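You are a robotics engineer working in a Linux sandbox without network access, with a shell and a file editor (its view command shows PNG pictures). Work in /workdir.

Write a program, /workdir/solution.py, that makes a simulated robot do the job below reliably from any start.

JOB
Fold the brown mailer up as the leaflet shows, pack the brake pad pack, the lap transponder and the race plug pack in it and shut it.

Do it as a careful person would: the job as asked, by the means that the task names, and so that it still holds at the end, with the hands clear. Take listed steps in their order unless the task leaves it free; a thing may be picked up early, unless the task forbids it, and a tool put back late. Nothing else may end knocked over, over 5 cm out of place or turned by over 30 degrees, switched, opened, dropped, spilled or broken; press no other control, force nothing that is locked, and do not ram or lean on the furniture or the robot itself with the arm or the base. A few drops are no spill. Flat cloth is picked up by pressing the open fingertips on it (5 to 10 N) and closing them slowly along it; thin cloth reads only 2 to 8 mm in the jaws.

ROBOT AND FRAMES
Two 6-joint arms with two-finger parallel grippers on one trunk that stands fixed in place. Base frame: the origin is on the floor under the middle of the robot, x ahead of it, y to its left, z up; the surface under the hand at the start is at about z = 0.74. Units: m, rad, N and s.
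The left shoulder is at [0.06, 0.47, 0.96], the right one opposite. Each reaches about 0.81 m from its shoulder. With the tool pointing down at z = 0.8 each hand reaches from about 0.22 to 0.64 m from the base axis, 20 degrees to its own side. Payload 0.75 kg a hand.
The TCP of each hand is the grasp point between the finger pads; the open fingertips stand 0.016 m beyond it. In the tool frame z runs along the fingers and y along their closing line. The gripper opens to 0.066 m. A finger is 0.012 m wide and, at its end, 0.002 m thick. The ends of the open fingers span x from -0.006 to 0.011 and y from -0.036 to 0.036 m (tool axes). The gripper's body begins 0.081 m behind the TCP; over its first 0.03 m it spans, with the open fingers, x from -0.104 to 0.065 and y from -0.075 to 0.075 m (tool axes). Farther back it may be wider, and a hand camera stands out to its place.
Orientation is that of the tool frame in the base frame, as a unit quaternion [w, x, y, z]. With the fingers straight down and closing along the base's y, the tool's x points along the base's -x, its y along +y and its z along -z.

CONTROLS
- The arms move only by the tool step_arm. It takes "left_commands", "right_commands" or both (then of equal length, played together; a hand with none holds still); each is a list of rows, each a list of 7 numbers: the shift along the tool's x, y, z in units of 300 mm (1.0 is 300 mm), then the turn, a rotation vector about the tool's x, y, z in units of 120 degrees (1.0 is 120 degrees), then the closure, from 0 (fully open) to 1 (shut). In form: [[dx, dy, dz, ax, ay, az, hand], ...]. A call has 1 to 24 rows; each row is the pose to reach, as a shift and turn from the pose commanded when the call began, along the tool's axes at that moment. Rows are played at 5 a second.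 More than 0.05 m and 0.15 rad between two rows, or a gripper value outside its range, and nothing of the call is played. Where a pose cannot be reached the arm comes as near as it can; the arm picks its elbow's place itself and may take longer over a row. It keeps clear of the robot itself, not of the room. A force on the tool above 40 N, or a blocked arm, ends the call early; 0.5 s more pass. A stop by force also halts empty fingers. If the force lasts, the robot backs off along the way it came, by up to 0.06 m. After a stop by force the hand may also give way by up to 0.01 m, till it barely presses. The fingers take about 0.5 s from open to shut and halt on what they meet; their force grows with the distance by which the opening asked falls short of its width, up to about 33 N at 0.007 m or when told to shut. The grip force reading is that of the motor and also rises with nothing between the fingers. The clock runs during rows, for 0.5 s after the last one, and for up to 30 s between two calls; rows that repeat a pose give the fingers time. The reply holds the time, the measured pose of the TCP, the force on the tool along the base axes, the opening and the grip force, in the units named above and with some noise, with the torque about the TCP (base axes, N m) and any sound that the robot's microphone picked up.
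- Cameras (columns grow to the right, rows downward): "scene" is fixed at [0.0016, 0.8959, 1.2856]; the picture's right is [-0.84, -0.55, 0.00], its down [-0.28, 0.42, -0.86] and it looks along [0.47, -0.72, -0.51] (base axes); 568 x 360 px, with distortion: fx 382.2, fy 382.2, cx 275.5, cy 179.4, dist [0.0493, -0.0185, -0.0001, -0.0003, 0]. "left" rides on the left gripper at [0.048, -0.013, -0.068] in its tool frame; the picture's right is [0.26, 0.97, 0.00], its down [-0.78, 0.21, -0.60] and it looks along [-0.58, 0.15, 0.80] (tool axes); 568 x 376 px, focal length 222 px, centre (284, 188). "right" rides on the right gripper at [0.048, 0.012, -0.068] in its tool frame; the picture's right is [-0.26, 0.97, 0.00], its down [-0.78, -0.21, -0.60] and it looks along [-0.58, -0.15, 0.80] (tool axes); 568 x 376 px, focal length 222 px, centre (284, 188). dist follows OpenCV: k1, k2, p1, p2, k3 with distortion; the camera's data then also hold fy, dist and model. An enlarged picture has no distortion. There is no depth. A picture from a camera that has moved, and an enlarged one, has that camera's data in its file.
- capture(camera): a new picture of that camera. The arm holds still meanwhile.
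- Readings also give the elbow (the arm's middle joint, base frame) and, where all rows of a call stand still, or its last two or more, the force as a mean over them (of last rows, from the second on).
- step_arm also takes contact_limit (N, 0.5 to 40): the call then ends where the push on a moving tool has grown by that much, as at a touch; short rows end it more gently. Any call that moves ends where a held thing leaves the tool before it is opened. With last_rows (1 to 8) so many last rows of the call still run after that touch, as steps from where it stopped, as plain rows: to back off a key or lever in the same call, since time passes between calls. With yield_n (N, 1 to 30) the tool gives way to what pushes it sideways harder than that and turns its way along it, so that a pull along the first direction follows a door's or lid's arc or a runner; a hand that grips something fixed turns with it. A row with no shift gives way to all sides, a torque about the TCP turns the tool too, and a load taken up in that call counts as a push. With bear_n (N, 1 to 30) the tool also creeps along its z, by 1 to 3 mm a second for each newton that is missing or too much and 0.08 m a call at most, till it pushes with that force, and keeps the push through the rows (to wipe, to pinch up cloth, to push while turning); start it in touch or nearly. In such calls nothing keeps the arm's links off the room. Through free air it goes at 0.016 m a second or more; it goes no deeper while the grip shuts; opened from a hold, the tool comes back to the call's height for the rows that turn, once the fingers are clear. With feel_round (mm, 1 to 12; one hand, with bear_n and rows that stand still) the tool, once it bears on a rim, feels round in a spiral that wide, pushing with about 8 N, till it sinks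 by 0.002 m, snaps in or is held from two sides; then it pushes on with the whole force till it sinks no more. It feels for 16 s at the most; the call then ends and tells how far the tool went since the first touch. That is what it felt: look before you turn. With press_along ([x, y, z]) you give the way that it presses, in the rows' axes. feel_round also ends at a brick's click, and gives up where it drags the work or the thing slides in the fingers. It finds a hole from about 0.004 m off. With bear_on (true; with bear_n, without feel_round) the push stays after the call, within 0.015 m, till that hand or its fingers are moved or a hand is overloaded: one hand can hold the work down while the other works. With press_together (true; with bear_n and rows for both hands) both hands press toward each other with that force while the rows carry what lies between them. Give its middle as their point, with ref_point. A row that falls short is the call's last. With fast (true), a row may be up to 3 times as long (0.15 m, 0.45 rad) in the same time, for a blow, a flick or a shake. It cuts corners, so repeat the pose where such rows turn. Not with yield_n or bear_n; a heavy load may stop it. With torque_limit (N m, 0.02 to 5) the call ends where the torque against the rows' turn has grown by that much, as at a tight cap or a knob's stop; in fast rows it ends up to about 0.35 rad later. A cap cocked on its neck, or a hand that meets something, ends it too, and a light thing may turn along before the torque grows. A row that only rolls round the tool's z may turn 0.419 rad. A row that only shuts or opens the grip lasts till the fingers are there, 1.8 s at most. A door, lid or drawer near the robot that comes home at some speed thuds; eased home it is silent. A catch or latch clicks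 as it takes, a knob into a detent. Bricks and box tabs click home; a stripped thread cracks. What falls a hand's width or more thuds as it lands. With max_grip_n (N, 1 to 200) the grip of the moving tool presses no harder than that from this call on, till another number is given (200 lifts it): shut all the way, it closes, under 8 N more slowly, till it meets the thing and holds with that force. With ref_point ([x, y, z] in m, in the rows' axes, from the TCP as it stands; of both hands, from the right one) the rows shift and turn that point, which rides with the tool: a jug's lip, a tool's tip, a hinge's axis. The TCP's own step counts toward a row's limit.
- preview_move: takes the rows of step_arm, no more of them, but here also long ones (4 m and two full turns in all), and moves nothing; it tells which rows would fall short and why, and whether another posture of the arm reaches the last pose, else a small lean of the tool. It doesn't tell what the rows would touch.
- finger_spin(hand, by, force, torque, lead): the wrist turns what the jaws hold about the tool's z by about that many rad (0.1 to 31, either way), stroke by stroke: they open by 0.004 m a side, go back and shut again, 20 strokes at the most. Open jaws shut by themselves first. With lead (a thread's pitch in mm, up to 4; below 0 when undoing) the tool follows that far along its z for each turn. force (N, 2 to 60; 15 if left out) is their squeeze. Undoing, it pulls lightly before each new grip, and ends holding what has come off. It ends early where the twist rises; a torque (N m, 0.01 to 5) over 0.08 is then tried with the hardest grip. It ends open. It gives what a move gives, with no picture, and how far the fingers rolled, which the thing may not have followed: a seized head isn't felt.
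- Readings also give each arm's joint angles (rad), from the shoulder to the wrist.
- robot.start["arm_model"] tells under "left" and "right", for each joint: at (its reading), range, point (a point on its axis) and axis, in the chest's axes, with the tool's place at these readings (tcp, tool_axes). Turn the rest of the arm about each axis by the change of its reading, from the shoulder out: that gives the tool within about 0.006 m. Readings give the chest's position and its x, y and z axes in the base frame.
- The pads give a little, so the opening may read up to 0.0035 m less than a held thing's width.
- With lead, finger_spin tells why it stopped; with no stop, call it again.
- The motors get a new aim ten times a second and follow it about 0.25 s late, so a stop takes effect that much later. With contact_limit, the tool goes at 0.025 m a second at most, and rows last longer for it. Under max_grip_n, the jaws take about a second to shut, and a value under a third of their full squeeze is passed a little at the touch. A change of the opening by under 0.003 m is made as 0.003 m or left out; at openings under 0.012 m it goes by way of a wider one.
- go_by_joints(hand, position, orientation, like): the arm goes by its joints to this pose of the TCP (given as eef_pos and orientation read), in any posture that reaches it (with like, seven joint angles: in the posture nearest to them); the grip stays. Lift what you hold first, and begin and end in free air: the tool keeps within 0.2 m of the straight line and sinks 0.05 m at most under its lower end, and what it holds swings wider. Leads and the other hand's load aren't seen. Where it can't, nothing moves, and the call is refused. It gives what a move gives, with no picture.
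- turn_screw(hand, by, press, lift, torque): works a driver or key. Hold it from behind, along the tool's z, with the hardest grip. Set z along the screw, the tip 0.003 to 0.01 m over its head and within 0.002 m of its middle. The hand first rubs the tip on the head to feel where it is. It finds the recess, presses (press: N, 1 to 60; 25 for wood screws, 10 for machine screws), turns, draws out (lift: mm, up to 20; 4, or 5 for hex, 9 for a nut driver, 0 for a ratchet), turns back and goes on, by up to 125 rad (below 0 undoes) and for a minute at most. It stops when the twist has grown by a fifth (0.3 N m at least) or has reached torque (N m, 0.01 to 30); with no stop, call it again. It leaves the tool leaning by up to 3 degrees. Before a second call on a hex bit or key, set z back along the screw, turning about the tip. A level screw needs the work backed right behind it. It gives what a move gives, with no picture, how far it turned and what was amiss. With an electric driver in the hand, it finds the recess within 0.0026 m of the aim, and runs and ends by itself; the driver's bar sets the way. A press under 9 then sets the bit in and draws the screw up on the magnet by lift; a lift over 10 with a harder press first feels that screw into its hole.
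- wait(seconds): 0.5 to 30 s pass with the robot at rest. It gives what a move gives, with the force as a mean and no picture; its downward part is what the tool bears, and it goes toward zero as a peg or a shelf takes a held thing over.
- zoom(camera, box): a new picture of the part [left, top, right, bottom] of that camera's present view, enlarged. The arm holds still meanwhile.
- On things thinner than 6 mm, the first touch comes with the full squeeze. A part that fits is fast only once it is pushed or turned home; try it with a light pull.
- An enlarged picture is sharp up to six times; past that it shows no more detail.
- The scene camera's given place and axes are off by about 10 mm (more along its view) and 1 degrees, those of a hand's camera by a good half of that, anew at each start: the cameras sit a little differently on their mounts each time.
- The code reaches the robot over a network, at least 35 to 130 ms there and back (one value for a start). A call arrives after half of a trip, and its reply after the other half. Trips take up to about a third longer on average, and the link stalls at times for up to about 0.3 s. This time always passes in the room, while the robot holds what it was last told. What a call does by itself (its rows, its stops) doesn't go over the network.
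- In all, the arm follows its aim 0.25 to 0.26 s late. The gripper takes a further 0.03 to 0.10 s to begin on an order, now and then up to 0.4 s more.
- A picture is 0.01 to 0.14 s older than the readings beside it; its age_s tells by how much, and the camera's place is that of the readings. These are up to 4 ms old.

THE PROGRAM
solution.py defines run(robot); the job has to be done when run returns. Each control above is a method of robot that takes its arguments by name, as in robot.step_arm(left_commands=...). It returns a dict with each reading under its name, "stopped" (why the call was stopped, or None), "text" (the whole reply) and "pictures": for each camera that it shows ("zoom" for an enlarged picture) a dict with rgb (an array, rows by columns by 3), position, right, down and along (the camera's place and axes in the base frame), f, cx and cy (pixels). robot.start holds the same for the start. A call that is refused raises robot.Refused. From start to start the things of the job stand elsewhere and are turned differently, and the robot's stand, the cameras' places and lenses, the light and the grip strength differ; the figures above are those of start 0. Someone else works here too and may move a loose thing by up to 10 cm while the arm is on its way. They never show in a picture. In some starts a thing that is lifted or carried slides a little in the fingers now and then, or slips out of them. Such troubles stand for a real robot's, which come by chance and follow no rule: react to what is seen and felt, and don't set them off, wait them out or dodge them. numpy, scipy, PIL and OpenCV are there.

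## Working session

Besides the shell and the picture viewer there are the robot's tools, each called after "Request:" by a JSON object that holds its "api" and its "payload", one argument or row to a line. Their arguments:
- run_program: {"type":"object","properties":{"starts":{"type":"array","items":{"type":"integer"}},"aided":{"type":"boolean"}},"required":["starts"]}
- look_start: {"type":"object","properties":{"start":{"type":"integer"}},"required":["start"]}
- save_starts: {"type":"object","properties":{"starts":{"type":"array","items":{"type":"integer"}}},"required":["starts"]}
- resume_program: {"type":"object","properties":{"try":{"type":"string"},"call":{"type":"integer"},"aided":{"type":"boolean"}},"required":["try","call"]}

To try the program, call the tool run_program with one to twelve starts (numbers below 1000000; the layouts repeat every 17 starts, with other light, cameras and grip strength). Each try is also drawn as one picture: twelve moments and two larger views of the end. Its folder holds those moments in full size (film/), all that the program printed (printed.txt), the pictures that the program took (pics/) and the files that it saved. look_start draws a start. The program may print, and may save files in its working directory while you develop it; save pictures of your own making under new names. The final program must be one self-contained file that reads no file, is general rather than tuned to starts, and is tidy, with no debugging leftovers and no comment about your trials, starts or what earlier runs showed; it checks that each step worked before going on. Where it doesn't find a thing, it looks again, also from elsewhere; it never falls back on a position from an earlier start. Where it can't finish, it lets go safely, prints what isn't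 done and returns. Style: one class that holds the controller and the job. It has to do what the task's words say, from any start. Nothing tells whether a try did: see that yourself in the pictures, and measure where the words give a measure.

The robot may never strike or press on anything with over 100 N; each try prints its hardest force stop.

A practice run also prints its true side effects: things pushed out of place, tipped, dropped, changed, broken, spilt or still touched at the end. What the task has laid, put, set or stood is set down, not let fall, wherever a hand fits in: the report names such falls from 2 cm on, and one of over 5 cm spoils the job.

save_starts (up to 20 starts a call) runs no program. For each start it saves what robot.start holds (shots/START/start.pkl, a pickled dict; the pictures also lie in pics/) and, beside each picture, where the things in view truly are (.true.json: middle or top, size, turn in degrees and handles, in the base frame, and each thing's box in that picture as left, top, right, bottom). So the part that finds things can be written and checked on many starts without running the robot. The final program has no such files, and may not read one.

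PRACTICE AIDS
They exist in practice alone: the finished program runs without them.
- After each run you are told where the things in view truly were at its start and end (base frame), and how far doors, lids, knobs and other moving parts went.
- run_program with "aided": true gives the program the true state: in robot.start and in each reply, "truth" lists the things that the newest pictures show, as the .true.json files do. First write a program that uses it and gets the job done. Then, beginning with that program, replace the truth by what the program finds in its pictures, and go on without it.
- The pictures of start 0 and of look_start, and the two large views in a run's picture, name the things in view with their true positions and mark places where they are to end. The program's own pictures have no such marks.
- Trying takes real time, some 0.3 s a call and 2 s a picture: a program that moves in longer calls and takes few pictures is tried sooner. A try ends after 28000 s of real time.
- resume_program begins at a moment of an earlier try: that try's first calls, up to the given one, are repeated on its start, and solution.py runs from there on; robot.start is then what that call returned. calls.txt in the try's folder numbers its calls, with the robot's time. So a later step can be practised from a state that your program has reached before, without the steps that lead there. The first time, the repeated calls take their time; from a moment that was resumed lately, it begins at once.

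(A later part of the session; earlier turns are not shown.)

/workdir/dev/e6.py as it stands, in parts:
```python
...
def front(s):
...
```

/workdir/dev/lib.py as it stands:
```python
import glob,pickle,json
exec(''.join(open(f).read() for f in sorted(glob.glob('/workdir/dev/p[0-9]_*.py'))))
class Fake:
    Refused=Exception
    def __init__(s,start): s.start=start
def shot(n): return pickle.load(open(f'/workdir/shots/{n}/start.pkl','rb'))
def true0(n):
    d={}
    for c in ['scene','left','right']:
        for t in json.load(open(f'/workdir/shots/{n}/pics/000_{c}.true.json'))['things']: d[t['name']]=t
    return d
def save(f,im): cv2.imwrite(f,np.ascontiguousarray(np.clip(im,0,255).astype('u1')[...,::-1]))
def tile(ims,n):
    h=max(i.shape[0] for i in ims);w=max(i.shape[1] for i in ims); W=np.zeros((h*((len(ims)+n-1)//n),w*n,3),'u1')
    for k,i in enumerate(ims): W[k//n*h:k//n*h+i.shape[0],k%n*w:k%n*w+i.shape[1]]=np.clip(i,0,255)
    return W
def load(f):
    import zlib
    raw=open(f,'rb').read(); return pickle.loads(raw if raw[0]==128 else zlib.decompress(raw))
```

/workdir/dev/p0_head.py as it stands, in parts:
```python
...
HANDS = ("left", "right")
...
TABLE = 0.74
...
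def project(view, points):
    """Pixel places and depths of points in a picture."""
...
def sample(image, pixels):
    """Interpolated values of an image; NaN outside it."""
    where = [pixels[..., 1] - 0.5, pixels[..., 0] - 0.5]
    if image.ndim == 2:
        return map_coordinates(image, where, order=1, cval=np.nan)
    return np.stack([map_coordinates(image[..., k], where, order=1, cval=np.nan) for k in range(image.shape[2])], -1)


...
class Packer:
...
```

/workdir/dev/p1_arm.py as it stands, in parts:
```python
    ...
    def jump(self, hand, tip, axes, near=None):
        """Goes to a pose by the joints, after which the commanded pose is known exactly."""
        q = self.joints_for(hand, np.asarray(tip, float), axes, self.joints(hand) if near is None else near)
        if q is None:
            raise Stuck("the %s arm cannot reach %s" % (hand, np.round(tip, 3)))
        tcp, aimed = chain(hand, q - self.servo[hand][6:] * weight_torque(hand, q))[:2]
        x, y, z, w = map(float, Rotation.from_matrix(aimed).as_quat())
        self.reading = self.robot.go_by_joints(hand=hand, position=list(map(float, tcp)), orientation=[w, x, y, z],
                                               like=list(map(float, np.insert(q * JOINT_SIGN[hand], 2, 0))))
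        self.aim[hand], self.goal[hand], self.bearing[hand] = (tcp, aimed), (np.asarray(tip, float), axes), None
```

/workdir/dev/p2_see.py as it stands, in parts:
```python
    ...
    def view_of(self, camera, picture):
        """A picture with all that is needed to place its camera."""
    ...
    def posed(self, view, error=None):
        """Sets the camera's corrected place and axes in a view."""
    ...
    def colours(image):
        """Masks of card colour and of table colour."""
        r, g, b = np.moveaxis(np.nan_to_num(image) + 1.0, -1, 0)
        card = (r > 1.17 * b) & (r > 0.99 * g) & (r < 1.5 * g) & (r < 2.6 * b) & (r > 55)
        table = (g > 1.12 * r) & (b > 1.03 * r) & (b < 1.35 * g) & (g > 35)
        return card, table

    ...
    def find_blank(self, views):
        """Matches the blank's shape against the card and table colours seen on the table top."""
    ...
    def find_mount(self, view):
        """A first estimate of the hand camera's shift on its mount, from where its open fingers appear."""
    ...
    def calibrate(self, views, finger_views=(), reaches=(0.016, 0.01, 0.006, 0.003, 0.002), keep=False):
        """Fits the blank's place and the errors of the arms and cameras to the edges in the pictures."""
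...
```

```bash
cd /workdir && cat dev/dry.py dev/geo.py dev/pics.py; ls runs; for r in 044 045; do awk '/^def resumed/{f=1} f' runs/${r}_start5/solution.py | tail -n +4; done; awk '/^def resumed/{f=1} f' runs/015_start5/solution.py | tail -n +4
```

```text
"""dry.py exp.py x y yaw | dry.py exp.py state.pkl"""
import sys
exec(open('/workdir/dev/lib.py').read()); exec(open('/workdir/dev/geo.py').read()); exec(open(sys.argv[1]).read())
s=Dry([float(a) for a in sys.argv[2:5]] if len(sys.argv)>4 else (.361,.004,-90))
for h in HANDS: s.jump(h,[.36,-SIDE[h]*.15,.88],lean(SIDE[h]*60,10,SIDE[h]*70))
if len(sys.argv)==3:
    st=load(sys.argv[2]); p=Packer(s.robot); p.__dict__.update(st)
    s.place,s.angles,s.closure,s.goal,s.base=p.place,p.angles,p.closure,p.goal,p.base
    for h in HANDS: s.jump(h,*p.goal[h],near=p.joints(h))
job(s); s.say('end')
pickle.dump(s.film,open('/tmp/film.pkl','wb'))
# dev only: hand and box geometry for clearance checks and drawings
from scipy.spatial import ConvexHull
def boxpts(x,y,z): return np.array([(a,b,c) for a in x for b in y for c in z],float)
def hand_parts(hand,gap):
    g=gap*500; P={}
    for s,n in ((-1,'f-'),(1,'f+')):
        P[n]=np.vstack([boxpts((-2.5,7.5),(s*g,s*(g+2)),(16,)),boxpts((-19,22),(s*(g+5),s*(g+26)),(-35,)),boxpts((-19,22),(s*(g+7),s*(g+28)),(-60,))])
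        P[n+'c']=boxpts((-20,22),(s*(g+4),s*(g+32)),(-60,-85))
    P['rail']=boxpts((-24,26),(-75,75),(-81,-108))
    P['house']=np.vstack([boxpts((-104,-60),(-23,23),(-81,-125)),boxpts((-25,),(-23,23),(-105,-135))])
    c=MOUNT[hand][0]*1000
    P['cam']=np.vstack([boxpts((42,65),(c[1]-13,c[1]+13),(-65,-90))])
    P['wrist']=boxpts((-30,35),(-30,30),(-108,-225))
    return {k:v/1000 for k,v in P.items()}
def draw_hand(im,view,hand,tip,axes,gap,col=(0,255,0)):
    for n,p in hand_parts(hand,gap).items():
        px=project(view,tip+(p-TIP)@axes.T)[0]
        cv2.polylines(im,[cv2.convexHull(px.astype(np.int32))],True,col,1)

def planes(p):
    return ConvexHull(p).equations
def cloud(p,step=.005):
    h=ConvexHull(p); out=[]
    for t in p[h.simplices]:
        n=int(max(np.linalg.norm(t[0]-t[1]),np.linalg.norm(t[0]-t[2]),np.linalg.norm(t[1]-t[2]))/step)+1
        out+=[t[0]+(t[1]-t[0])*i/n+(t[2]-t[0])*j/n for i in range(n+1) for j in range(n+1-i)]
    return np.unique(np.round(np.array(out)/step*2),axis=0)*step/2
_pp={}
def panel_cloud(n):
    if n not in _pp:
        o=np.array(PANELS[n][3],float); pts=[]
        for a,b in zip(o,np.roll(o,-1,0)):
            k=int(np.linalg.norm(b-a)/2)+1; pts+=[a+(b-a)*i/k for i in range(k)]
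        pts+=[(u,v) for u in np.arange(o[:,0].min(),o[:,0].max(),5) for v in np.arange(o[:,1].min(),o[:,1].max(),5) if cv2.pointPolygonTest(o.astype('f4'),(float(u),float(v)),False)>0]
        _pp[n]=np.c_[np.array(pts),np.full(len(pts),CARD/2)]
    return _pp[n]
_hp={}
def parts(hand,gap):
    k=(hand,round(gap,3))
    if k not in _hp: _hp[k]={n:(planes(p),p,cloud(p,.008)) for n,p in hand_parts(hand,gap).items()}
    return _hp[k]
def dist(eq,pts): return (pts@eq[:,:3].T+eq[:,3]).max(1).min()
from scipy.spatial import cKDTree
class Dry(Packer):
    """runs the job's motions on ideal arms and reports reach and clearance"""
    def __init__(s,place,start=5):
        Packer.__init__(s,Fake(shot(start))); s.place=np.array([place[0],place[1],np.radians(place[2])])
        s.q={h:Packer.joints(s,h) for h in HANDS}; s.worst={}; s.track=[]; s.label='start'; s.rows=0; s.film=[]; s.reading=dict(s.reading)
    def joints(s,h): return s.q[h] if hasattr(s,'q') else Packer.joints(s,h)
    def note(s,k,d):
        s.worst[k]=min(s.worst.get(k,9),d)
    def check(s,angles):
        F=panel_frames(angles,s.base); o,R=s.frame(); clouds={}; names={}; fore={}
        for h in HANDS:
            tcp,A,pts,_=chain(h,s.q[h]); P=parts(h,FULL_OPEN*(1-s.closure[h]))
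            clouds[h]=np.vstack([tcp+c@A.T for _,_,c in P.values()]); names[h]=sum([[n]*len(c) for n,(_,_,c) in P.items()],[])
            fore[h]=np.linspace(pts[2],pts[3],40)
            for pn in PANELS:
                w=o+(F[pn][0]+panel_cloud(pn)@F[pn][1].T)@R.T/1000; l=(w-tcp)@A
                if np.linalg.norm(l-[0,0,-.07],axis=1).min()>.17: continue
                for n,(eq,_,_) in P.items(): s.note((h[0],n[:1] if n[0]=='f' else n,pn),dist(eq,l)-.0014)
            for n,(_,p,c) in P.items():
                w=tcp+c@A.T
                if n[0]!='f': s.note((h[0],n,'TABLE'),w[:,2].min()-TABLE)
                s.note((h[0],n,'PLATFORM'),np.maximum(w[:,0]-.185,w[:,2]-.845).min())
            s.note((h[0],'q4',''),abs(s.q[h][4])*.04); s.note((h[0],'reach',''),.603-np.linalg.norm(pts[3]-pts[0]))
            s.note((h[0],'limit',''),(np.minimum(s.q[h]-JOINT_LOW,JOINT_HIGH-s.q[h])-[0,0,0,0,0,.26]).min()*.1)
        d,i=cKDTree(clouds['left']).query(clouds['right']); j=d.argmin()
        s.note(('hands','L'+names['left'][i[j]],'R'+names['right'][j]),d[j]-.015)
        for h in HANDS:
            s.note(('hands',h[0]+'fore',''),cKDTree(fore[h]).query(clouds[OTHER[h]])[0].min()-.05)
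            for pn in PANELS:
                w=o+(F[pn][0]+panel_cloud(pn)@F[pn][1].T)@R.T/1000
                s.note((h[0],'fore',pn),cKDTree(fore[h]).query(w[::3])[0].min()-.035)
        s.film.append((s.label,dict(angles),{h:(s.q[h].copy(),s.closure[h]) for h in HANDS},s.place.copy(),s.base))
    def play(s,free=False,squeeze=None,**paths):
        n=max(len(r) for r in paths.values()); s.rows+=n+2.5
        for k in range(n):
            ang=s.angles
            for h,rows in paths.items():
                r=rows[min(k,len(rows)-1)]; q=s.joints_for(h,r[0],r[1],s.q[h])
                if q is None: s.note((h[0],'UNREACHABLE',''),-1)
                else:
                    if np.abs(q-s.q[h]).max()>.6: s.note((h[0],'FLIP',''),-np.abs(q-s.q[h]).max()/1000)
                    s.q[h]=q
                s.goal[h],s.closure[h]=r[:2],r[2]
                s.reading[h+'_gripper_width']=FULL_OPEN*(1-r[2])
                a=next((a for t,a in s.track[::-1] if t is r[0]),None) or next((a for t,a in s.track[::-1] if k<n-1 and np.linalg.norm(t-r[0])<1e-9 and r[0] is not rows[0][0]),None)
                if a: ang={m:(ang[m] if m.startswith(OTHER[h]) and ang is not s.angles else a[m]) for m in a}
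            s.check(ang)
        s.track=s.track[-300:]
    def swing(s,hand,panel,point,angles,*a,**k):
        before=dict(s.angles); rows=Packer.swing(s,hand,panel,point,angles,*a,**k)
        for i,r in enumerate(rows):
            f=(i+1)/len(rows); s.track.append((r[0],{n:before[n]+f*(s.angles[n]-before[n]) for n in before}))
        return rows
    def trace(s,r): s.track.append((r[0],dict(s.angles)))
    def wait(s,t): s.rows+=t*5
    def fix(s,d): pass
    def send(s,steps,squeeze=None): s.rows+=len(steps)+2.5
    def jump(s,hand,tip,axes,near=None):
        q=s.joints_for(hand,np.asarray(tip,float),axes,s.q[hand] if near is None else near); s.goal[hand]=(np.asarray(tip,float),axes)
        if q is None: return s.note((hand[0],'UNREACHABLE','jump'),-1)
        for k in np.linspace(s.q[hand],q,10)[1 if s.rows else 9:]:
            s.q[hand]=k
            if s.rows: s.check(s.angles)
    def settle(s,*a,**k): pass
    def reach_goal(s,*a,**k): pass
    def where(s,*a,**k): pass
    def dump(s,*a,**k): pass
    def say(s,label='',*a,**k):
        bad=[(k,d) for k,d in s.worst.items() if d<(float(__import__("os").environ.get("M",.012)) if k[1]!="f" else -.0005 if k[2]=='floor' else .003)]
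        print('%-14s t=%3.0f'%(label,s.rows*.2),'; '.join('%s %.0f'%(' '.join(x for x in k if x),d*1000) for k,d in sorted(bad,key=lambda x:x[1])[:9]))
        s.worst={}; s.label=label; return {}
def sketch(frame,az=-60,el=30,size=380,scale=.95):
    label,angles,hands,place,base=frame; F=panel_frames(angles,base); R=rz(place[2]); o=np.array([place[0],place[1],TABLE])
    C=(rz(np.radians(az+90))@rx(np.radians(90-el))); faces=[]
    for n in PANELS:
        faces.append((F[n][0]+np.c_[np.array(PANELS[n][3]),np.full(len(PANELS[n][3]),1.4)]@F[n][1].T,(215,170,115)))
    for h,(q,c) in hands.items():
        tcp,A=chain(h,q)[:2]
        for n,p in hand_parts(h,FULL_OPEN*(1-c)).items():
            w=(tcp+p@A.T-o)@R*1000; faces+=[(w[t],(90,110,200) if h=='left' else (90,170,110)) for t in ConvexHull(p).simplices]
    im=np.full((size,size,3),245.); zb=np.full((size,size),-1e9); Y,X=np.mgrid[:size,:size]
    for p,col in faces:
        c=(p-[0,10,80])@C*scale; px=np.c_[size/2+c[:,0],size/2-c[:,1]]; nrm=unit(np.cross(c-c.mean(0),np.roll(c,-1,0)-c.mean(0)).sum(0))
        if abs(nrm[2])<.02: continue
        m=np.zeros((size,size),'u1'); cv2.fillPoly(m,[np.round(px).astype('i4')],1)
        if len(p)>3: cv2.polylines(m,[np.round(px).astype('i4')],True,2)
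        z=c[0,2]-(nrm[0]*(X-size/2-c[0,0])+nrm[1]*(size/2-Y-c[0,1]))/nrm[2]; k=(m>0)&(z>zb); zb[k]=z[k]
        im[k]=np.array(col)*(.55+.45*abs(nrm@unit([.3,.5,.8]))); im[k&(m==2)]=40
    im=im.astype('u1'); cv2.putText(im,label,(3,14),0,.45,(0,0,0),1); return im
"""pics.py run first count cols [scale] : montage of the run's pictures (negative first counts from the end)"""
import sys,glob,cv2,numpy as np
run=glob.glob('/workdir/runs/%03d_*'%int(sys.argv[1]))[0]; fs=sorted(glob.glob(run+'/pics/*.png'),key=lambda f:int(f.split('/')[-1].split('_')[0]))
if len(sys.argv)>6: fs=[f for f in fs if any(k in f for k in sys.argv[6].split(','))]
a=int(sys.argv[2]); n=int(sys.argv[3]); c=int(sys.argv[4]); sc=float(sys.argv[5]) if len(sys.argv)>5 else 1
fs=fs[a:][:n]; ims=[cv2.resize(cv2.imread(f),None,fx=sc,fy=sc,interpolation=cv2.INTER_AREA) for f in fs]
h=max(i.shape[0] for i in ims);w=max(i.shape[1] for i in ims); W=np.zeros((h*((len(ims)+c-1)//c),w*c,3),'u1')
for k,(i,f) in enumerate(zip(ims,fs)):
    i=(255*(i/255.)**.8).astype('u1'); cv2.putText(i,f.split('/')[-1][:-4],(3,14),0,.45,(0,255,255),1); W[k//c*h:k//c*h+i.shape[0],k%c*w:k%c*w+i.shape[1]]=i
cv2.imwrite('/tmp/a.png',W)
002_start1
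003_start5
004_start5
005_start5
006_start5
007_start5
008_start5
009_start5
010_start5
011_start5
012_start5
013_start5
014_start5
015_start5
016_start5
017_start5
018_start5
019_start5
020_start5
021_start5
022_start5
023_start5
024_start5
025_start5
026_start5
027_start5
028_start5
029_start5
030_start5
031_start5
032_start5
033_start5
034_start5
035_start5
036_start5
037_start5
038_start5
039_start5
040_start5
041_start5
042_start5
043_start5
044_start5
045_start5
046_start5

L,R='left','right'
def roof(s,h,stops):
    rows=[]
    for a,b in zip(stops[:1]+stops,stops):
        for lid,tuck in np.linspace(a,b,int(np.abs(np.subtract(a,b))@[1/2.5,1/5])+2)[1:]:
            s.angles.update(lid=lid,tuck=tuck)
            A,B=s.on(h,'lid',(12,184,0)),s.on(h,'tuck',(12,247,0)); d=s.local(A)-s.local(B)
            axes=s.tool(h,22,np.degrees(np.arctan2(d[2],d[1])),0)
            rows.append(((A+B)/2-axes[:,0]*.005,axes,1-np.linalg.norm(d)/66,None)); s.trace(rows[-1])
    return rows,np.degrees(np.arctan2(d[2],d[1])),np.linalg.norm(d)/1000
def job(s):
    b=s.towards(R,0,1,0); T=(22,5,0); P=(12,203); a=s.angles['lid']; t=s.angles['tuck']
    st=[(a-6,P,T,.066,0),(a+8,P,T,.066,2),(50,P,T,.066,2.5),(80,P,(22,-3,0),.066,3)]
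    rows=s.sweep(R,'lid','lid',st[:3],b,3); s.angles.update(lid=a)
    s.play(right=s.route(R,[dict(tip=s.spot(R,50,-25,215),gap=.066),dict(tip=rows[0][0]+UP*.06,axes=rows[0][1]),dict(tip=rows[0][0],speed=.07)]))
    s.braced(R,rows,22); s.say('50',cams=(L,R))
    s.braced(R,s.sweep(R,'lid','lid',st[2:],b,3),22); s.wait(2); s.say('80',cams=(L,R))
    s.braced(R,s.sweep(R,'lid','lid',[st[-1],(42,P,(22,-18,0),.066,0),(38,(12,184),(22,-24,0),.066,0)],b,5),22); s.say('back',cams=(L,R))
    s.braced(R,roof(s,R,[(42,45),(50,112)])[0],22); s.say('roof',cams=(L,R))
    s.braced(R,roof(s,R,[(50,112),(60,112)])[0],22); s.say('60',cams=(L,R))
    rows,back,gap=roof(s,R,[(60,112),(70,105)]); s.braced(R,rows,22); s.say('70',cams=(L,R))
    P=(12,184); st=[(70,P,(22,back,0),gap,2),(70,P,(22,back,0),.052,2),(72,P,(25,0,0),.052,2),(80,P,(28,-8,0),.052,3),(91,P,(28,-8,0),.052,6)]
    s.angles['tuck']=95
    s.braced(R,s.sweep(R,'lid','lid',st,b,2.5),22); s.wait(4); s.trouble(s.reading['text']); s.say('pressed',cams=(L,R))
    s.lift_off(R,50); s.lift_off(L,30); s.park(R); s.move(L,s.spot(L,200,-10,130)); s.hop(L,*PARK); s.wait(10); s.say('shut',cams=('scene',L,R))
def run(robot):
    s=resumed(robot); job(s)

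L,R='left','right'
def roof(s,h,stops):
    rows=[]
    for a,b in zip(stops[:1]+stops,stops):
        for lid,tuck,off,force in np.linspace(a,b,int(np.abs(np.subtract(a,b))@[1/2.5,1/5,.3,0])+2)[1:]:
            s.angles.update(lid=lid,tuck=tuck)
            A,B=s.on(h,'lid',(4,190,-off)),s.on(h,'tuck',(4,256,0)); d=s.local(A)-s.local(B)
            axes=s.tool(h,22,np.degrees(np.arctan2(d[2],d[1])),0)
            rows.append(((A+B)/2-axes[:,0]*.005,axes,max(1-np.linalg.norm(d)/66,0),s.facing(h,'tuck',(0,0,force)))); s.trace(rows[-1])
    return rows,np.degrees(np.arctan2(d[2],d[1])),np.linalg.norm(d)/1000
def job(s):
    b=s.towards(R,0,1,0); T=(22,5,0); P=(12,203); a=s.angles['lid']; t=s.angles['tuck']
    st=[(50,P,T,.066,2.5),(62,P,(22,0,0),.066,3)]
    s.braced(R,s.sweep(R,'lid','lid',st,b,3),22)
    s.braced(R,s.sweep(R,'lid','lid',[st[-1],(33,P,(22,-14,0),.066,0),(30,(4,190),(22,-22,0),.066,0)],b,5),22); s.say('back',cams=(L,R))
    st=[(35,45,5,0),(38,70,5,2),(41,90,5,3),(44,118,4,4.5),(50,116,0,4.5),(60,112,0,4),(67,106,0,3)]
    s.braced(R,roof(s,R,st[:2])[0],22); s.say('70',cams=(L,R))
    s.braced(R,roof(s,R,st[1:4])[0],22); s.say('roof',cams=(L,R))
    s.braced(R,roof(s,R,st[3:6])[0],22); s.say('60',cams=(L,R))
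    rows,back,gap=roof(s,R,st[5:]); s.braced(R,rows,22); s.say('68',cams=(L,R))
    P=(4,190); st=[(67,P,(22,back,0),gap,2),(67,P,(22,back,0),.058,2),(70,P,(25,0,0),.058,2),(80,P,(28,-8,0),.058,3),(91,P,(28,-8,0),.058,6)]
    s.angles['tuck']=95
    s.braced(R,s.sweep(R,'lid','lid',st,b,2.5),22); s.wait(4); s.trouble(s.reading['text']); s.say('pressed',cams=(L,R))
    s.lift_off(R,50); s.lift_off(L,30); s.park(R); s.move(L,s.spot(L,200,-10,130)); s.hop(L,*PARK); s.wait(10); s.say('shut',cams=('scene',L,R))
def run(robot):
    s=resumed(robot); job(s)
```

```bash
cd /workdir && awk '/^def job|^def run|^L,R/{f=1} f' runs/015_start5/solution.py | cut -c1-260 | tail -30; cat runs/015_start5/printed.txt | cut -c1-250 | head -20; cat runs/015_start5/calls.txt | head -32 | cut -c1-120; python3 - <<'E'
exec(open('/workdir/dev/lib.py').read())
for n in range(17):
    t=true0(n)
    print(n,' | '.join('%s %s %s'%(k[:9],np.round(v.get('centre',v.get('top',[0,0,0]))[:3],3),v.get('yaw')) for k,v in t.items() if not k.startswith('brown mailer ')))
print({k:v for k,v in true0(2).items() if not k.startswith('brown mailer ')})
E
```

```text
def job(s):
    L,R='left','right'
    s.play(left=s.line(L,s.spot(L,70,-80,90),s.tool(L,12,14,0),gap=.06),right=s.line(R,s.spot(R,40,0,90),s.tool(R,30,0,0),gap=.04))
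    s.say('ready',cams=())
    s.hold(R,10,20,s.tool(R,32,0,0),.04)
    s.say('hold',cams=())
    A=s.tool(L,12,13,0); gap=.06; f=s.towards(L,0,-1,0)
    s.raise_edge(L,'front',(45,-112.8),unit((-.3,1)),A,gap,{'front':42})
    s.say('raised',cams=('left',))
    s.angles['front']=8
    toe=s.toe(A,gap,f); U=72
    s.play(left=s.route(L,[dict(tip=s.spot(L,U,-118,8)-toe,speed=.08),dict(tip=s.on(L,'front',(U,-106,-1))-toe,speed=.05)]))
    for a,r in ((60,-100),(90,-100),(100,-100),(110,-100)):
        s.play(left=s.swing(L,'front',(U,-106 if a==60 else r,0),{'front':a},A,gap,f,to_point=(U,r,0)))
        s.where('swung',L,R)
        print('push',s.reach_goal(L))
        s.say('at %d'%a,cams=('left',))
        s.play(left=s.swing(L,'front',(U,r,0),{'front':a-35},A,gap,f))
        s.say('off %d'%a,cams=('left',))
def run(robot):
    s=Packer(Counting(robot)); L,R='left','right'; s.survey()
    s.play(left=s.line(L,s.spot(L,150,0,100),s.tool(L,12,0,0),gap=.06))
    s.hold(R,0,0,s.tool(R,10,0,0),.06,force=6)
    s.move(R,s.goal[R][0]+[.028,-.002,0],speed=.03,push=np.array([2,0,-6]))
    s.place[:2]+=[.028,-.002]; s.goal[R]=(s.tip(R)[0],s.goal[R][1])
    s.lift_off(R)
    s.play(**{h:s.line(h,s.spot(h,130,-20,110),s.tool(h,10,0,0),gap=.066) for h in HANDS})
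    print(s.calibrate([s.look(h) for h in HANDS]))
    s.say('dragged',cams=('right',)); s.dump('moved')
    job(s); s.dump('up')
[(323, 0.11), (207, 0.16), (189, 0.2), (222, 0.11), (223, 0.11), (243, 0.15), (215, 0.16), (186, 0.13), (187, 0.16), (234, 0.12), (212, 0.17), (222, 0.18), (214, 0.13), (152, 0.23), (136, 0.3), (56, 0.1), (52, 0.16)]
[(240, 0.12304318643449373), (231, 0.2102673027503939)]
[dragged t=36]  | M [ 2. -3.  2.] -0.7 t0 | l [-128.   -19.1  109.8]/[0. 0. 0.] r [132.1 -22.2 108.7]/[0. 0. 0.]
DUMP moved t 35.8 calls 30
[ready t=38]  | l [-68.7 -80.5  90. ]/[ 1.3 -0.5  0. ] r [42.4  1.2 91. ]/[2.4 1.2 1. ]
[hold t=40]  | l [-68.8 -80.   89.8]/[ 1.2 -0.  -0.2] r [ 5.5 20.6  5.4]/[-0.3  0.6 -0. ]
   edge l [-41.5 -67.9  10.7]/[-1.4 15.9  2.3] g60.9 F[-5. -8.  4.] r [10.5 26.6  5.6]/[4.7 6.6 0.1] g39.8 F[ 2. -2. 18.]
   raised l [-49.1 -47.3  46.9]/[-9.  21.9 -0.9] g59.8 F[ 2.  0. -7.] r [10.5 26.6  5.6]/[4.8 6.6 0.1] g39.8 F[ 3. -1. 18.]
[raised t=53]  | M [6. 8. 1.] -5.7 t0 | l [-43.9 -75.3  53.4]/[-0.9  1.1 -0.9] r [10.5 26.6  5.6]/[4.8 6.6 0.1]
   swung l [-65.6 -48.4  49.3]/[1.5 0.9 1.1] g59.8 F[ 1.  1. -7.] r [10.5 26.6  5.6]/[4.8 6.6 0.1] g39.8 F[ 2. -2. 18.]
push [-0.4066  0.601   0.0118]
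[at 60 t=58]  | M [6. 8. 1.] -5.7 t0 | l [-66.9 -48.2  48. ]/[ 0.2  1.1 -0.2] r [10.5 26.6  5.6]/[4.8 6.6 0.1]
[off 60 t=60]  | M [6. 8. 1.] -5.7 t0 | l [-67.7 -66.7  27.2]/[-0.6  0.6 -0.1] r [10.5 26.6  5.6]/[4.8 6.6 0.1]
   swung l [-65.6 -26.   55.8]/[1.6 0.5 0.7] g59.8 F[-8. -6.  2.] r [10.5 26.6  5.6]/[4.8 6.6 0.1] g39.8 F[ 2. -2. 18.]
push [-0.4616  0.7023  0.3017]
[at 90 t=64]  | M [6. 8. 1.] -5.7 t0 | l [-67.6 -26.2  54.3]/[-0.5  0.3 -0.7] r [10.5 26.6  5.6]/[4.8 6.6 0.1]
[off 90 t=65]  | M [6. 8. 1.] -5.7 t0 | l [-66.6 -51.9  46.8]/[0.5 0.7 0.8] r [10.5 26.6  5.6]/[4.8 6.6 0.1]
   swung l [-65.9 -18.   54.5]/[ 1.2  0.5 -0.1] g59.8 F[-8. -6.  2.] r [10.5 26.6  5.6]/[4.7 6.6 0.1] g39.8 F[ 2. -2. 18.]
push [-1.3005  1.7332  1.5501]
[at 100 t=70]  | M [6. 8. 1.] -5.7 t0 | l [-67.9 -19.   54. ]/[-0.8 -0.5 -0.6] r [10.5 26.6  5.6]/[4.7 6.6 0.1]
1 2.6 s go_by_joints
2 4.1 s go_by_joints
3 5.5 s step_arm
4 5.5 s capture
5 5.6 s capture
6 7.6 s step_arm
7 7.7 s capture
8 7.8 s capture
9 9.8 s step_arm
10 9.9 s capture
11 9.9 s capture
12 10.0 s zoom
13 10.1 s zoom
14 13.8 s step_arm
15 13.9 s capture
16 14.0 s capture
17 15.8 s step_arm
18 15.8 s capture
19 15.9 s capture
20 20.2 s step_arm
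21 20.3 s capture
22 20.4 s capture
23 25.3 s step_arm
24 30.7 s step_arm
25 32.4 s step_arm
26 33.8 s step_arm
27 35.8 s step_arm
28 35.8 s capture
29 35.9 s capture
30 36.2 s capture
31 37.6 s step_arm
32 40.4 s step_arm
0 brown mai [0.483 0.195 0.741] 33.0 | brake pad [0.308 0.513 0.748] 66.0 | lap trans [ 0.477 -0.118  0.749] -170.0 | race plug [ 0.519 -0.264  0.751] 111.0
1 brown mai [ 0.445 -0.125  0.741] -134.0 | brake pad [0.475 0.142 0.748] 172.0 | lap trans [ 0.487 -0.464  0.749] -38.0 | race plug [ 0.364 -0.411  0.751] 45.0
2 brown mai [ 0.293 -0.065  0.741] -105.0 | brake pad [0.364 0.303 0.748] 111.0 | lap trans [ 0.271 -0.397  0.749] -169.0 | race plug [ 0.394 -0.286  0.751] 20.0
3 brown mai [ 0.341 -0.123  0.741] -81.0 | brake pad [0.424 0.207 0.748] -102.0 | lap trans [ 0.396 -0.424  0.749] -158.0 | race plug [ 0.521 -0.366  0.751] 149.0
4 brown mai [0.316 0.035 0.741] -87.0 | brake pad [0.317 0.391 0.748] -108.0 | lap trans [ 0.344 -0.242  0.749] 98.0 | race plug [ 0.48  -0.172  0.751] 52.0
5 brown mai [0.361 0.004 0.741] -90.0 | brake pad [0.498 0.306 0.748] 74.0 | lap trans [ 0.56  -0.348  0.749] 84.0 | race plug [ 0.412 -0.36   0.751] 53.0
6 brown mai [ 0.357 -0.155  0.741] -86.0 | brake pad [0.359 0.323 0.748] 158.0 | lap trans [ 0.557 -0.371  0.749] 133.0 | race plug [ 0.671 -0.309  0.751] 116.0
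7 brown mai [ 0.307 -0.162  0.741] -102.0 | brake pad [0.426 0.186 0.748] -173.0 | lap trans [ 0.445 -0.453  0.749] 169.0 | race plug [ 0.231 -0.442  0.751] 79.0
8 brown mai [ 0.371 -0.079  0.741] -109.0 | brake pad [0.504 0.258 0.748] -168.0 | lap trans [ 0.604 -0.308  0.749] -151.0 | race plug [ 0.42  -0.351  0.751] 123.0
9 brown mai [ 0.289 -0.092  0.741] -91.0 | brake pad [0.464 0.287 0.748] 44.0 | lap trans [ 0.386 -0.411  0.749] -176.0 | race plug [ 0.273 -0.49   0.751] -62.0
10 brown mai [0.313 0.008 0.741] -106.0 | brake pad [0.423 0.289 0.748] 158.0 | lap trans [ 0.517 -0.174  0.749] -13.0 | race plug [ 0.397 -0.292  0.751] 153.0
11 brown mai [0.362 0.023 0.741] -63.0 | brake pad [0.442 0.347 0.748] -152.0 | lap trans [ 0.511 -0.215  0.749] -81.0 | race plug [ 0.331 -0.394  0.751] -152.0
12 brown mai [0.344 0.044 0.741] -107.0 | brake pad [0.38  0.339 0.748] 122.0 | lap trans [ 0.403 -0.258  0.749] 148.0 | race plug [ 0.564 -0.339  0.751] -107.0
13 brown mai [ 0.332 -0.048  0.741] -109.0 | brake pad [0.39  0.221 0.748] 121.0 | lap trans [ 0.36  -0.365  0.749] 113.0 | race plug [ 0.387 -0.457  0.751] -20.0
14 brown mai [0.359 0.071 0.741] -78.0 | brake pad [0.332 0.324 0.748] 167.0 | lap trans [ 0.446 -0.355  0.749] 59.0 | race plug [ 0.297 -0.264  0.751] 153.0
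15 brown mai [ 0.415 -0.14   0.741] -20.0 | brake pad [0.446 0.355 0.748] -161.0 | lap trans [ 0.511 -0.356  0.749] -83.0 | race plug [ 0.408 -0.334  0.751] -162.0
16 brown mai [0.333 0.03  0.741] -83.0 | brake pad [0.388 0.375 0.748] 100.0 | lap trans [ 0.509 -0.126  0.749] -85.0 | race plug [ 0.438 -0.254  0.751] 17.0
{'brown mailer': {'name': 'brown mailer', 'centre': [0.293, -0.065, 0.741], 'size': [0.176, 0.108, 0.003], 'yaw': -105.0, 'tilt': 0, 'foot_top_z': [0.74, 0.743]}, 'brake pad pack': {'name': 'brake pad pack', 'centre': [0.364, 0.303, 0.748], 'size': [0.075, 0.05, 0.017], 'yaw': 111.0, 'tilt': 0, 'foot_top_z': [0.74, 0.757]}, 'lap transponder': {'name': 'lap transponder', 'centre': [0.271, -0.397, 0.749], 'size': [0.058, 0.042, 0.018], 'yaw': -169.0, 'tilt': 0, 'foot_top_z': [0.74, 0.758]}, 'race plug pack': {'name': 'race plug pack', 'centre': [0.394, -0.286, 0.751], 'size': [0.085, 0.024, 0.022], 'yaw': 20.0, 'tilt': 0, 'foot_top_z': [0.74, 0.762], 'box': [320, 0, 381, 89]}}
```

```bash
cd /workdir && python3 - <<'E'
exec(open('/workdir/dev/lib.py').read())
ims=[]
for n in range(17):
    s=shot(n); p=s['pictures']['scene']; im=p['rgb'].copy(); cv2.putText(im,str(n),(5,25),0,.8,(255,255,0),2)
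    ims.append(cv2.resize(im,None,fx=.7,fy=.7,interpolation=cv2.INTER_AREA)); print(n,np.round(p['position'],2),p['rgb'].shape,round(p['f']))
save('/tmp/a.png',tile(ims,4))
E
```

```text
0 [0.   0.9  1.29] (360, 568, 3) 382
1 [0.35 0.64 1.24] (360, 568, 3) 460
2 [0.16 0.79 1.17] (360, 568, 3) 438
3 [0.26 0.69 1.21] (360, 568, 3) 430
4 [0.21 0.89 1.28] (360, 568, 3) 439
5 [0.11 0.73 1.28] (360, 568, 3) 482
6 [ 0.24 -0.06  1.8 ] (360, 568, 3) 355
7 [0.08 0.67 1.26] (360, 568, 3) 464
8 [ 0.01 -0.79  1.16] (360, 568, 3) 482
9 [ 0.21 -0.09  1.87] (360, 568, 3) 388
10 [0.4  0.79 1.18] (360, 568, 3) 482
11 [0.29 0.84 1.23] (360, 568, 3) 459
12 [-0.28  0.49  1.23] (360, 568, 3) 482
13 [-0.01 -0.82  1.24] (360, 568, 3) 443
14 [0.09 0.76 1.22] (360, 568, 3) 432
15 [ 0.19 -0.79  1.22] (360, 568, 3) 442
16 [ 0.43 -0.73  1.25] (360, 568, 3) 426
```

View /tmp/a.png

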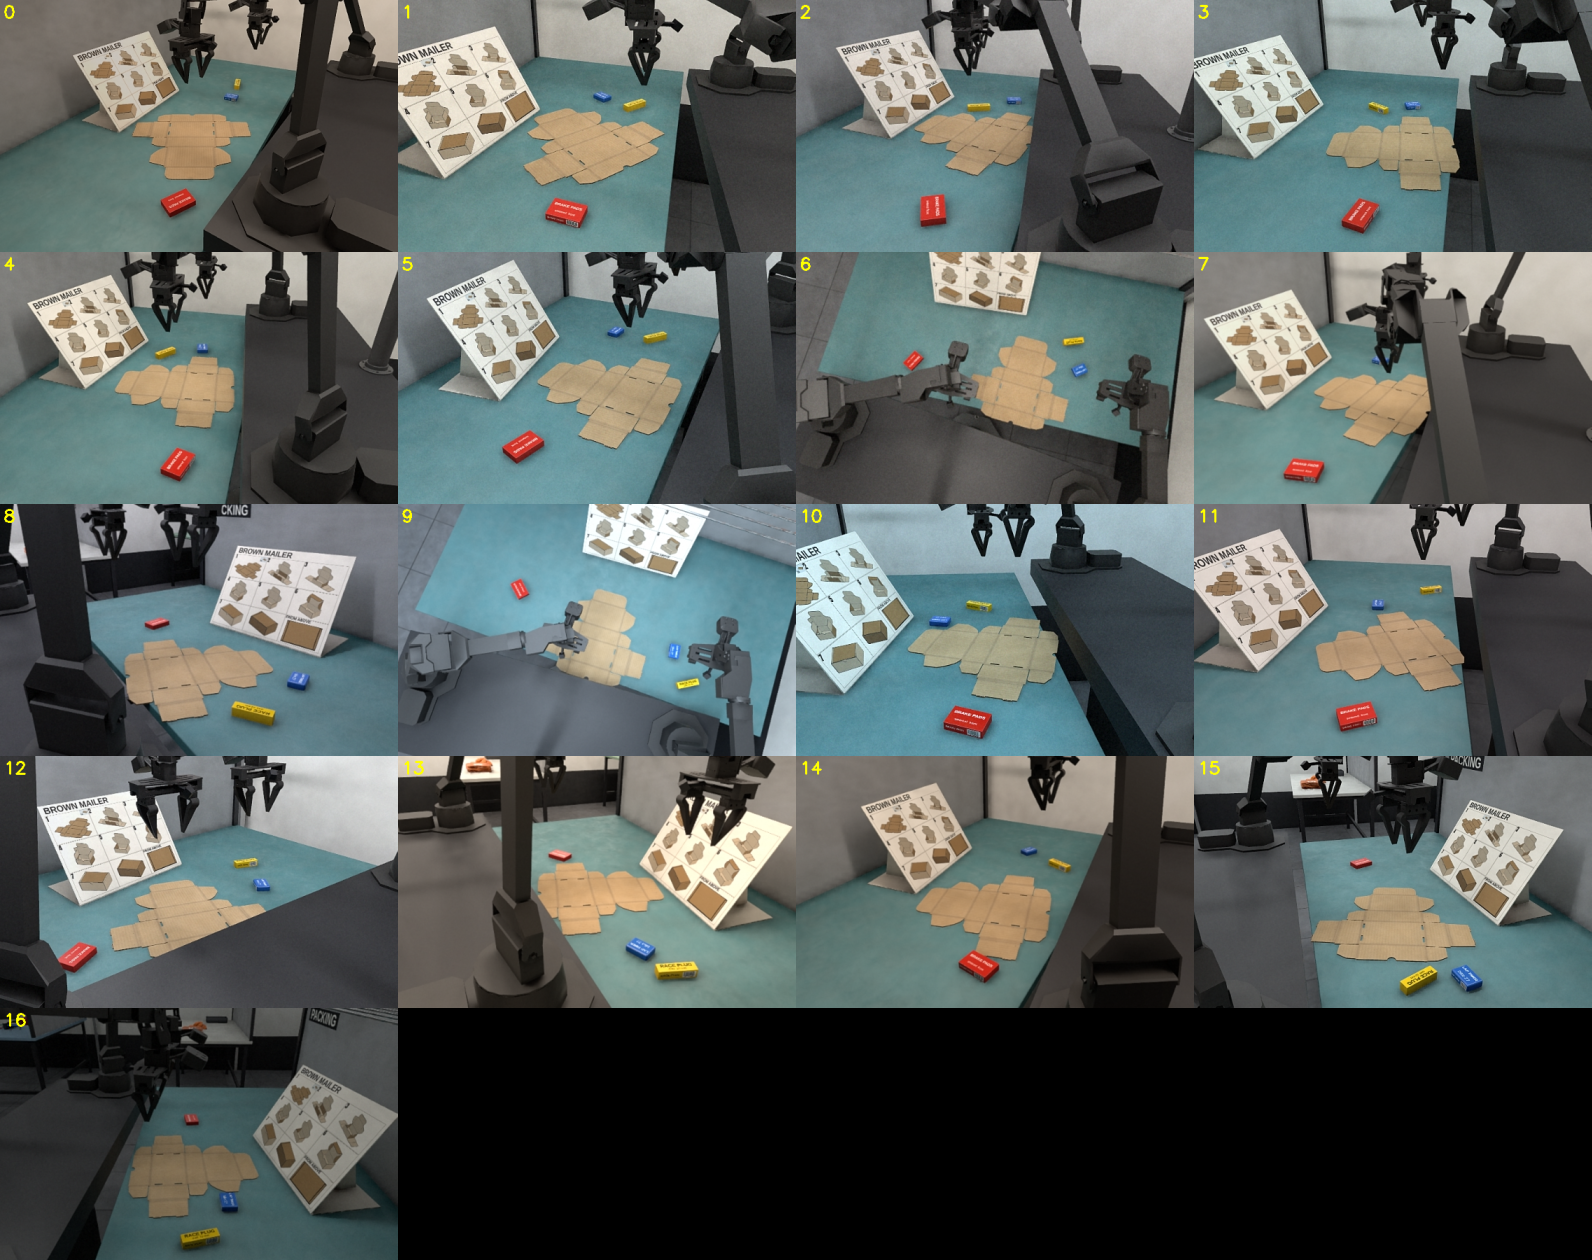

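```bash
cd /workdir && cat > dev/leaf0.py <<'E'
exec(open('/workdir/dev/lib.py').read())
ims=[]
for n in range(17):
    s=Packer(Fake(shot(n))); st=s.robot.start['pictures']
    V=[s.view_of(c,st[c]) for c in ('scene',*HANDS)]
    for v in V[1:]: s.find_mount(v); s.posed(v)
    sc,s.place=s.find_blank(V); s.calibrate(V,V[1:])
    xs,ys=np.arange(.1,.95,.002),np.arange(-.5,.5,.002)
    G=np.stack([*np.meshgrid(xs,ys,indexing='ij'),np.full((len(xs),len(ys)),TABLE)],-1)
    out=[]
    for v in V:
        px,d=project(v,G); im=sample(v['image'],px); card,table=s.colours(im)
        im=np.nan_to_num(im); ref=np.median(im[card&(np.abs(G[...,0]-s.place[0])<.1)],0) if card.sum()>200 else [160,130,100]
        white=(im[...,2]>1.25*ref[2])&(im[...,0]>.9*ref[0])&(d>0)
        e=np.argwhere(table[:-6]&white[6:]&white[4:-2]&~white[3:-3]&(G[3:-3,:,0]>.5))
        if len(e)<20: out.append('-'); continue
        p=np.c_[xs[e[:,0]+3],ys[e[:,1]]]
        best=None
        for a in np.radians(np.arange(-30,30,1.)):
            r=p@[np.cos(a),np.sin(a)]
            for r0 in np.arange(.5,.9,.003):
                k=np.abs(r-r0)<.004
                if best is None or k.sum()>best[0].sum(): best=(k,a,r0)
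        k,a,r0=best; out.append('x(0)=%.3f a=%3.0f y %.2f..%.2f n%d'%(r0/np.cos(a),np.degrees(a),p[k,1].min(),p[k,1].max(),k.sum()))
    print(n,s.place[:2].round(3),round(np.degrees(s.place[2])),' | '.join(out))
E
python3 dev/leaf0.py; cat > /tmp/j.py <<'E'
exec(open('/workdir/dev/e6.py').read())
def job(s): front(s)
E
for x in 0.39 0.36; do python3 dev/dry.py /tmp/j.py $x 0 -90; done
```

```text
0 [0.477 0.201] 32 x(0)=0.723 a=  6 y -0.07..0.23 n23 | x(0)=0.726 a=  6 y -0.07..0.36 n94 | x(0)=0.715 a=  4 y -0.06..0.17 n112
1 [ 0.445 -0.126] -134 x(0)=0.772 a=-14 y -0.34..0.07 n206 | x(0)=0.773 a=-16 y -0.16..0.08 n123 | x(0)=0.799 a=-19 y -0.32..-0.28 n21
2 [ 0.292 -0.066] -106 x(0)=0.607 a=-11 y -0.42..-0.01 n206 | x(0)=0.612 a=-12 y -0.35..0.00 n72 | x(0)=0.604 a=-11 y -0.41..-0.00 n113
3 [ 0.341 -0.123] -81 x(0)=0.781 a= -4 y -0.38..0.04 n211 | x(0)=0.785 a= -5 y -0.20..0.05 n79 | x(0)=0.773 a= -1 y -0.39..-0.23 n81
4 [0.321 0.033] -87 x(0)=0.661 a=-12 y -0.31..0.10 n178 | x(0)=0.661 a=-12 y -0.27..0.11 n69 | x(0)=0.658 a=-12 y -0.30..0.00 n138
5 [0.364 0.005] -90 x(0)=0.699 a= 11 y -0.24..0.18 n211 | x(0)=0.703 a= 10 y -0.06..0.20 n126 | x(0)=0.703 a= 10 y -0.22..0.02 n122
6 [ 0.36  -0.154] -87 x(0)=0.715 a= 10 y -0.08..0.34 n199 | x(0)=0.718 a= 10 y -0.08..0.34 n175 | -
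7 [ 0.302 -0.163] -102 x(0)=0.662 a= -2 y -0.46..-0.03 n210 | x(0)=0.659 a= -1 y -0.44..-0.03 n77 | -
8 [ 0.375 -0.074] -109 x(0)=0.723 a= 12 y -0.16..0.18 n25 | x(0)=0.717 a= 12 y -0.14..0.17 n124 | x(0)=0.726 a= 11 y -0.24..-0.03 n102
9 [ 0.29  -0.092] -90 x(0)=0.704 a=  0 y -0.34..0.08 n211 | x(0)=0.710 a=  0 y -0.21..0.08 n145 | x(0)=0.732 a= -6 y -0.34..-0.28 n32
10 [0.319 0.006] -106 x(0)=0.660 a=-10 y -0.25..0.17 n211 | x(0)=0.656 a=-11 y -0.03..0.18 n107 | x(0)=0.657 a=-10 y -0.23..-0.02 n103
11 [0.369 0.025] -63 x(0)=0.719 a= -5 y -0.20..0.22 n212 | x(0)=0.716 a= -5 y -0.15..0.24 n192 | x(0)=0.716 a= -5 y -0.18..0.14 n162
12 [0.348 0.049] -108 x(0)=0.686 a= 12 y -0.16..0.25 n157 | x(0)=0.674 a= 11 y -0.01..0.26 n137 | x(0)=0.684 a= 10 y -0.15..0.06 n105
13 [ 0.333 -0.049] -109 x(0)=0.635 a= -8 y -0.37..0.05 n138 | x(0)=0.634 a= -7 y -0.39..0.03 n47 | x(0)=0.632 a= -8 y -0.38..-0.01 n99
14 [0.361 0.07 ] -78 x(0)=0.675 a=  3 y -0.32..0.10 n59 | - | x(0)=0.675 a=  3 y -0.30..-0.00 n98
15 [ 0.41  -0.141] -20 x(0)=0.701 a=  2 y -0.18..0.24 n213 | x(0)=0.701 a=  2 y -0.20..0.23 n212 | -
16 [0.33  0.032] -83 x(0)=0.680 a= 12 y -0.14..0.27 n207 | x(0)=0.683 a= 12 y -0.04..0.26 n149 | x(0)=0.683 a= 12 y -0.15..0.03 n93
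raised         t= 15 r f front -10; r f floor -7; l f back 0; l f lid 2; hands Lrail Rhouse 4; r cam front 8; r rail front 10; r house front 10; r house left front ear 11
floor up       t= 17 r f front -1; l f back 0; l f lid 2
held           t= 23 r f front -2; r rail PLATFORM 0; l f back 0; l f lid 2
70             t= 30 r f front -1; r rail PLATFORM 8
reheld         t= 35 r f front -0; l f back 1
seg            t= 39 r f front -0; l f back 1; l rail left front ear 12
seg            t= 40 r f front 0; l f back 1
seg            t= 42 r f front 0; l f back 1
152            t= 48 
front          t= 52 r f front 0; l f back 1
end            t= 52 l f back 1
raised         t= 15 r f front -10; r rail PLATFORM -7; r f floor -7; l f back 0; l f lid 2; hands Lrail Rhouse 4; r f+c PLATFORM 4; r cam front 8; r f+ PLATFORM 9
floor up       t= 17 r f front -1; l f back 0; l f lid 2; r rail PLATFORM 5; r f+c PLATFORM 8
held           t= 23 r rail PLATFORM -23; r f+c PLATFORM -9; r f front -2; l f back 0; l f lid 2; r f+ PLATFORM 5; r wrist PLATFORM 11
70             t= 30 r rail PLATFORM -19; r f+c PLATFORM -1; r f front -1
reheld         t= 35 r rail PLATFORM -7; r f front -0; l f back 1; r f+c PLATFORM 6
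seg            t= 39 r rail PLATFORM -7; r f front -0; l f back 1; r f+c PLATFORM 6; l rail left front ear 12
seg            t= 40 r f front 0; l f back 1
seg            t= 42 r f front 0; l f back 1
152            t= 48 
front          t= 52 r f front 0; l f back 1
end            t= 52 l f back 1
```

```bash
cd /workdir
ls runs/035_start5/pics | head -8; cat runs/035_start5/pics/$(ls runs/035_start5/pics | grep -v true | grep json | sed -n 5p); for r in 033 035 036 037 038 040 041 042 043 044 046; do echo $r $(ls runs/${r}_start5/pics/*.png | wc -l) $(ls runs/${r}_start5/pics/*true* 2>/dev/null| wc -l); done; cut -c1-200 runs/033_start5/printed.txt; python3 dev/pics.py 35 0 24 6 0.55 left,right
```

```text
088_left.json
088_left.png
090_left.json
090_left.png
094_left.json
094_left.png
095_zoom.json
095_zoom.png
{"position": [0.5715, 0.1573, 0.8274], "right": [0.9538, 0.203, -0.2217], "down": [0.2139, 0.0601, 0.9751], "along": [0.2112, -0.9774, 0.0138], "f": 221.8, "cx": 284.0, "cy": 188.0, "age_s": 0.041}033 0 0
035 36 0
036 5 0
037 26 0
038 11 0
040 16 0
041 24 0
042 16 0
043 20 0
044 18 0
046 10 0
[raised t=52] BW=30.1 FW=6.0 LOW=2.8 ROW=2.9 | M [ 2.  4. 29.] -0.7 t30 | l [ 6.7 91.8  4.6]/[ 2.6 -0.2 -1. ] r [ -1.4 -47.3  92. ]/[-0.4 -2.3 -5. ]
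[floor up t=55] BW=9.5 FW=1.4 LOW=2.1 ROW=2.1 | M [ 2. -2. 10.] -0.7 t10 | l [ 6.5 91.9  4.6]/[ 2.4 -0.1 -1.1] r [ -1.5 -81.   36.5]/[-0.5 -0.1 -1.5]
[held t=61] BW=9.1 FW=10.4 LOW=0.8 ROW=0.7 | M [ 1. -4.  1.] -0.7 t0 | l [-27.5  19.8   5.7]/[ 2.7  2.8 -0.4] r [ 20.8 -77.5  14.3]/[-1.2 -0.9 -1.1]
[70 t=69] BW=9.1 FW=66.2 LOW=0.8 ROW=0.7 | M [ 1. -4.  1.] -0.7 t0 | l [-27.4  19.8   5.7]/[ 2.8  2.8 -0.4] r [ 18.2 -44.3  53.9]/[-3.8 -4.2 -1.4]
[reheld t=74] BW=7.2 FW=35.1 | M [ 1. -4.  1.] -0.7 t0 | l [-27.4  41.    4.9]/[ 1.4  2.  -0.6] r [ 21.8 -69.7  29.4]/[-0.2  0.4  0.3]
[seg t=78] BW=6.7 FW=97.0 | M [1. 1. 1.] -0.7 t0 | l [-27.8  46.3   4.8]/[ 1.5  2.1 -0.7] r [ 25.  -27.6  58.1]/[-1.   2.6  2.2]
[seg t=80] BW=6.7 FW=124.0 | M [1. 1. 1.] -0.7 t0 | l [-27.8  46.2   4.8]/[ 1.5  2.  -0.8] r [ 28.2 -14.9  45.1]/[ 2.   2.9 -1.7]
[seg t=82] BW=6.3 FW=144.4 LFE=-19.5 RFE=-19.5 | M [1. 1. 1.] 0.3 t0 | l [-27.9  46.5   4.6]/[ 1.4  2.4 -0.9] r [27.4 -6.5 33.7]/[2.  1.4 3.8]
[152 t=89] BW=6.3 FW=146.7 LFE=-27.9 RFE=-27.9 | M [1. 1. 1.] 0.3 t0 | l [-27.9  46.5   4.6]/[ 1.4  2.4 -0.9] r [27.9 -5.1 32.1]/[2.5 2.7 2.3]
[front t=92] BW=6.1 FW=86.1 LFE=-12.8 RFE=-12.8 | M [1. 1. 1.] 0.3 t0 | l [-27.8  46.4   4.7]/[ 1.5  2.3 -0.8] r [ 24.  -43.3  54.9]/[ 1.   0.6 -1.5]
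DUMP front t 93.2 calls 35
[hold t=103] BW=7.0 FW=85.7 LFE=-12.8 RFE=-12.8 | M [1. 7. 1.] -0.7 t0 | l [-90.5 236.5  82.4]/[-0.5  1.5  2.4] r [-2.1 -9.1  4.8]/[ 2.3  0.9 -0.4]
[under t=105] BW=6.7 FW=85.7 LFE=-12.8 lid=-0.7 RFE=-12.8 | M [2. 2. 1.] -1.7 t0 | l [-66.6 244.1   8.9]/[-4.   4.9  2. ] r [ -1.8 -14.8   4.9]/[ 3.   1.2 -0.2]
[72 t=115] BW=58.2 FW=85.7 LFE=-12.8 lid=10.5 RFE=-12.8 | M [3. 2. 1.] -2.7 t0 | l [-66.5 140.7 158.6]/[-8.5  8.7 -4.5] r [ -1.4 -14.4   4.9]/[ 3.3  1.6 -0.2]
[reheld t=124] BW=27.3 RFE=-12.8 | M [3. 4. 2.] -3.7 t0 | l [-57.8 224.7  74.2]/[0.2 1.9 2.5] r [193.9  16.5   5. ]/[ 0.1  1.5 -0.4]
[149 t=138] FW=85.0 LFE=-12.8 lid=17.6 RBE=-4.6 RFE=-12.8 | M [0. 1. 2.] -0.7 t0 | l [-29.5 -87.9  90.6]/[ 0.5  2.5 -0.2] r [191.   23.8   4.9]/[ 0.2  1.7 -0.6]
[back t=142] BW=79.5 LBE=-1.2 lid=6.8 RBE=-1.2 RFE=-12.8 | M [0. 1. 2.] -0.7 t0 | r [191.   23.8   4.9]/[ 0.2  1.7 -0.6]
DUMP back t 141.5 calls 60ls: cannot access 'runs/033_start5/pics/*.png': No such file or directory
```

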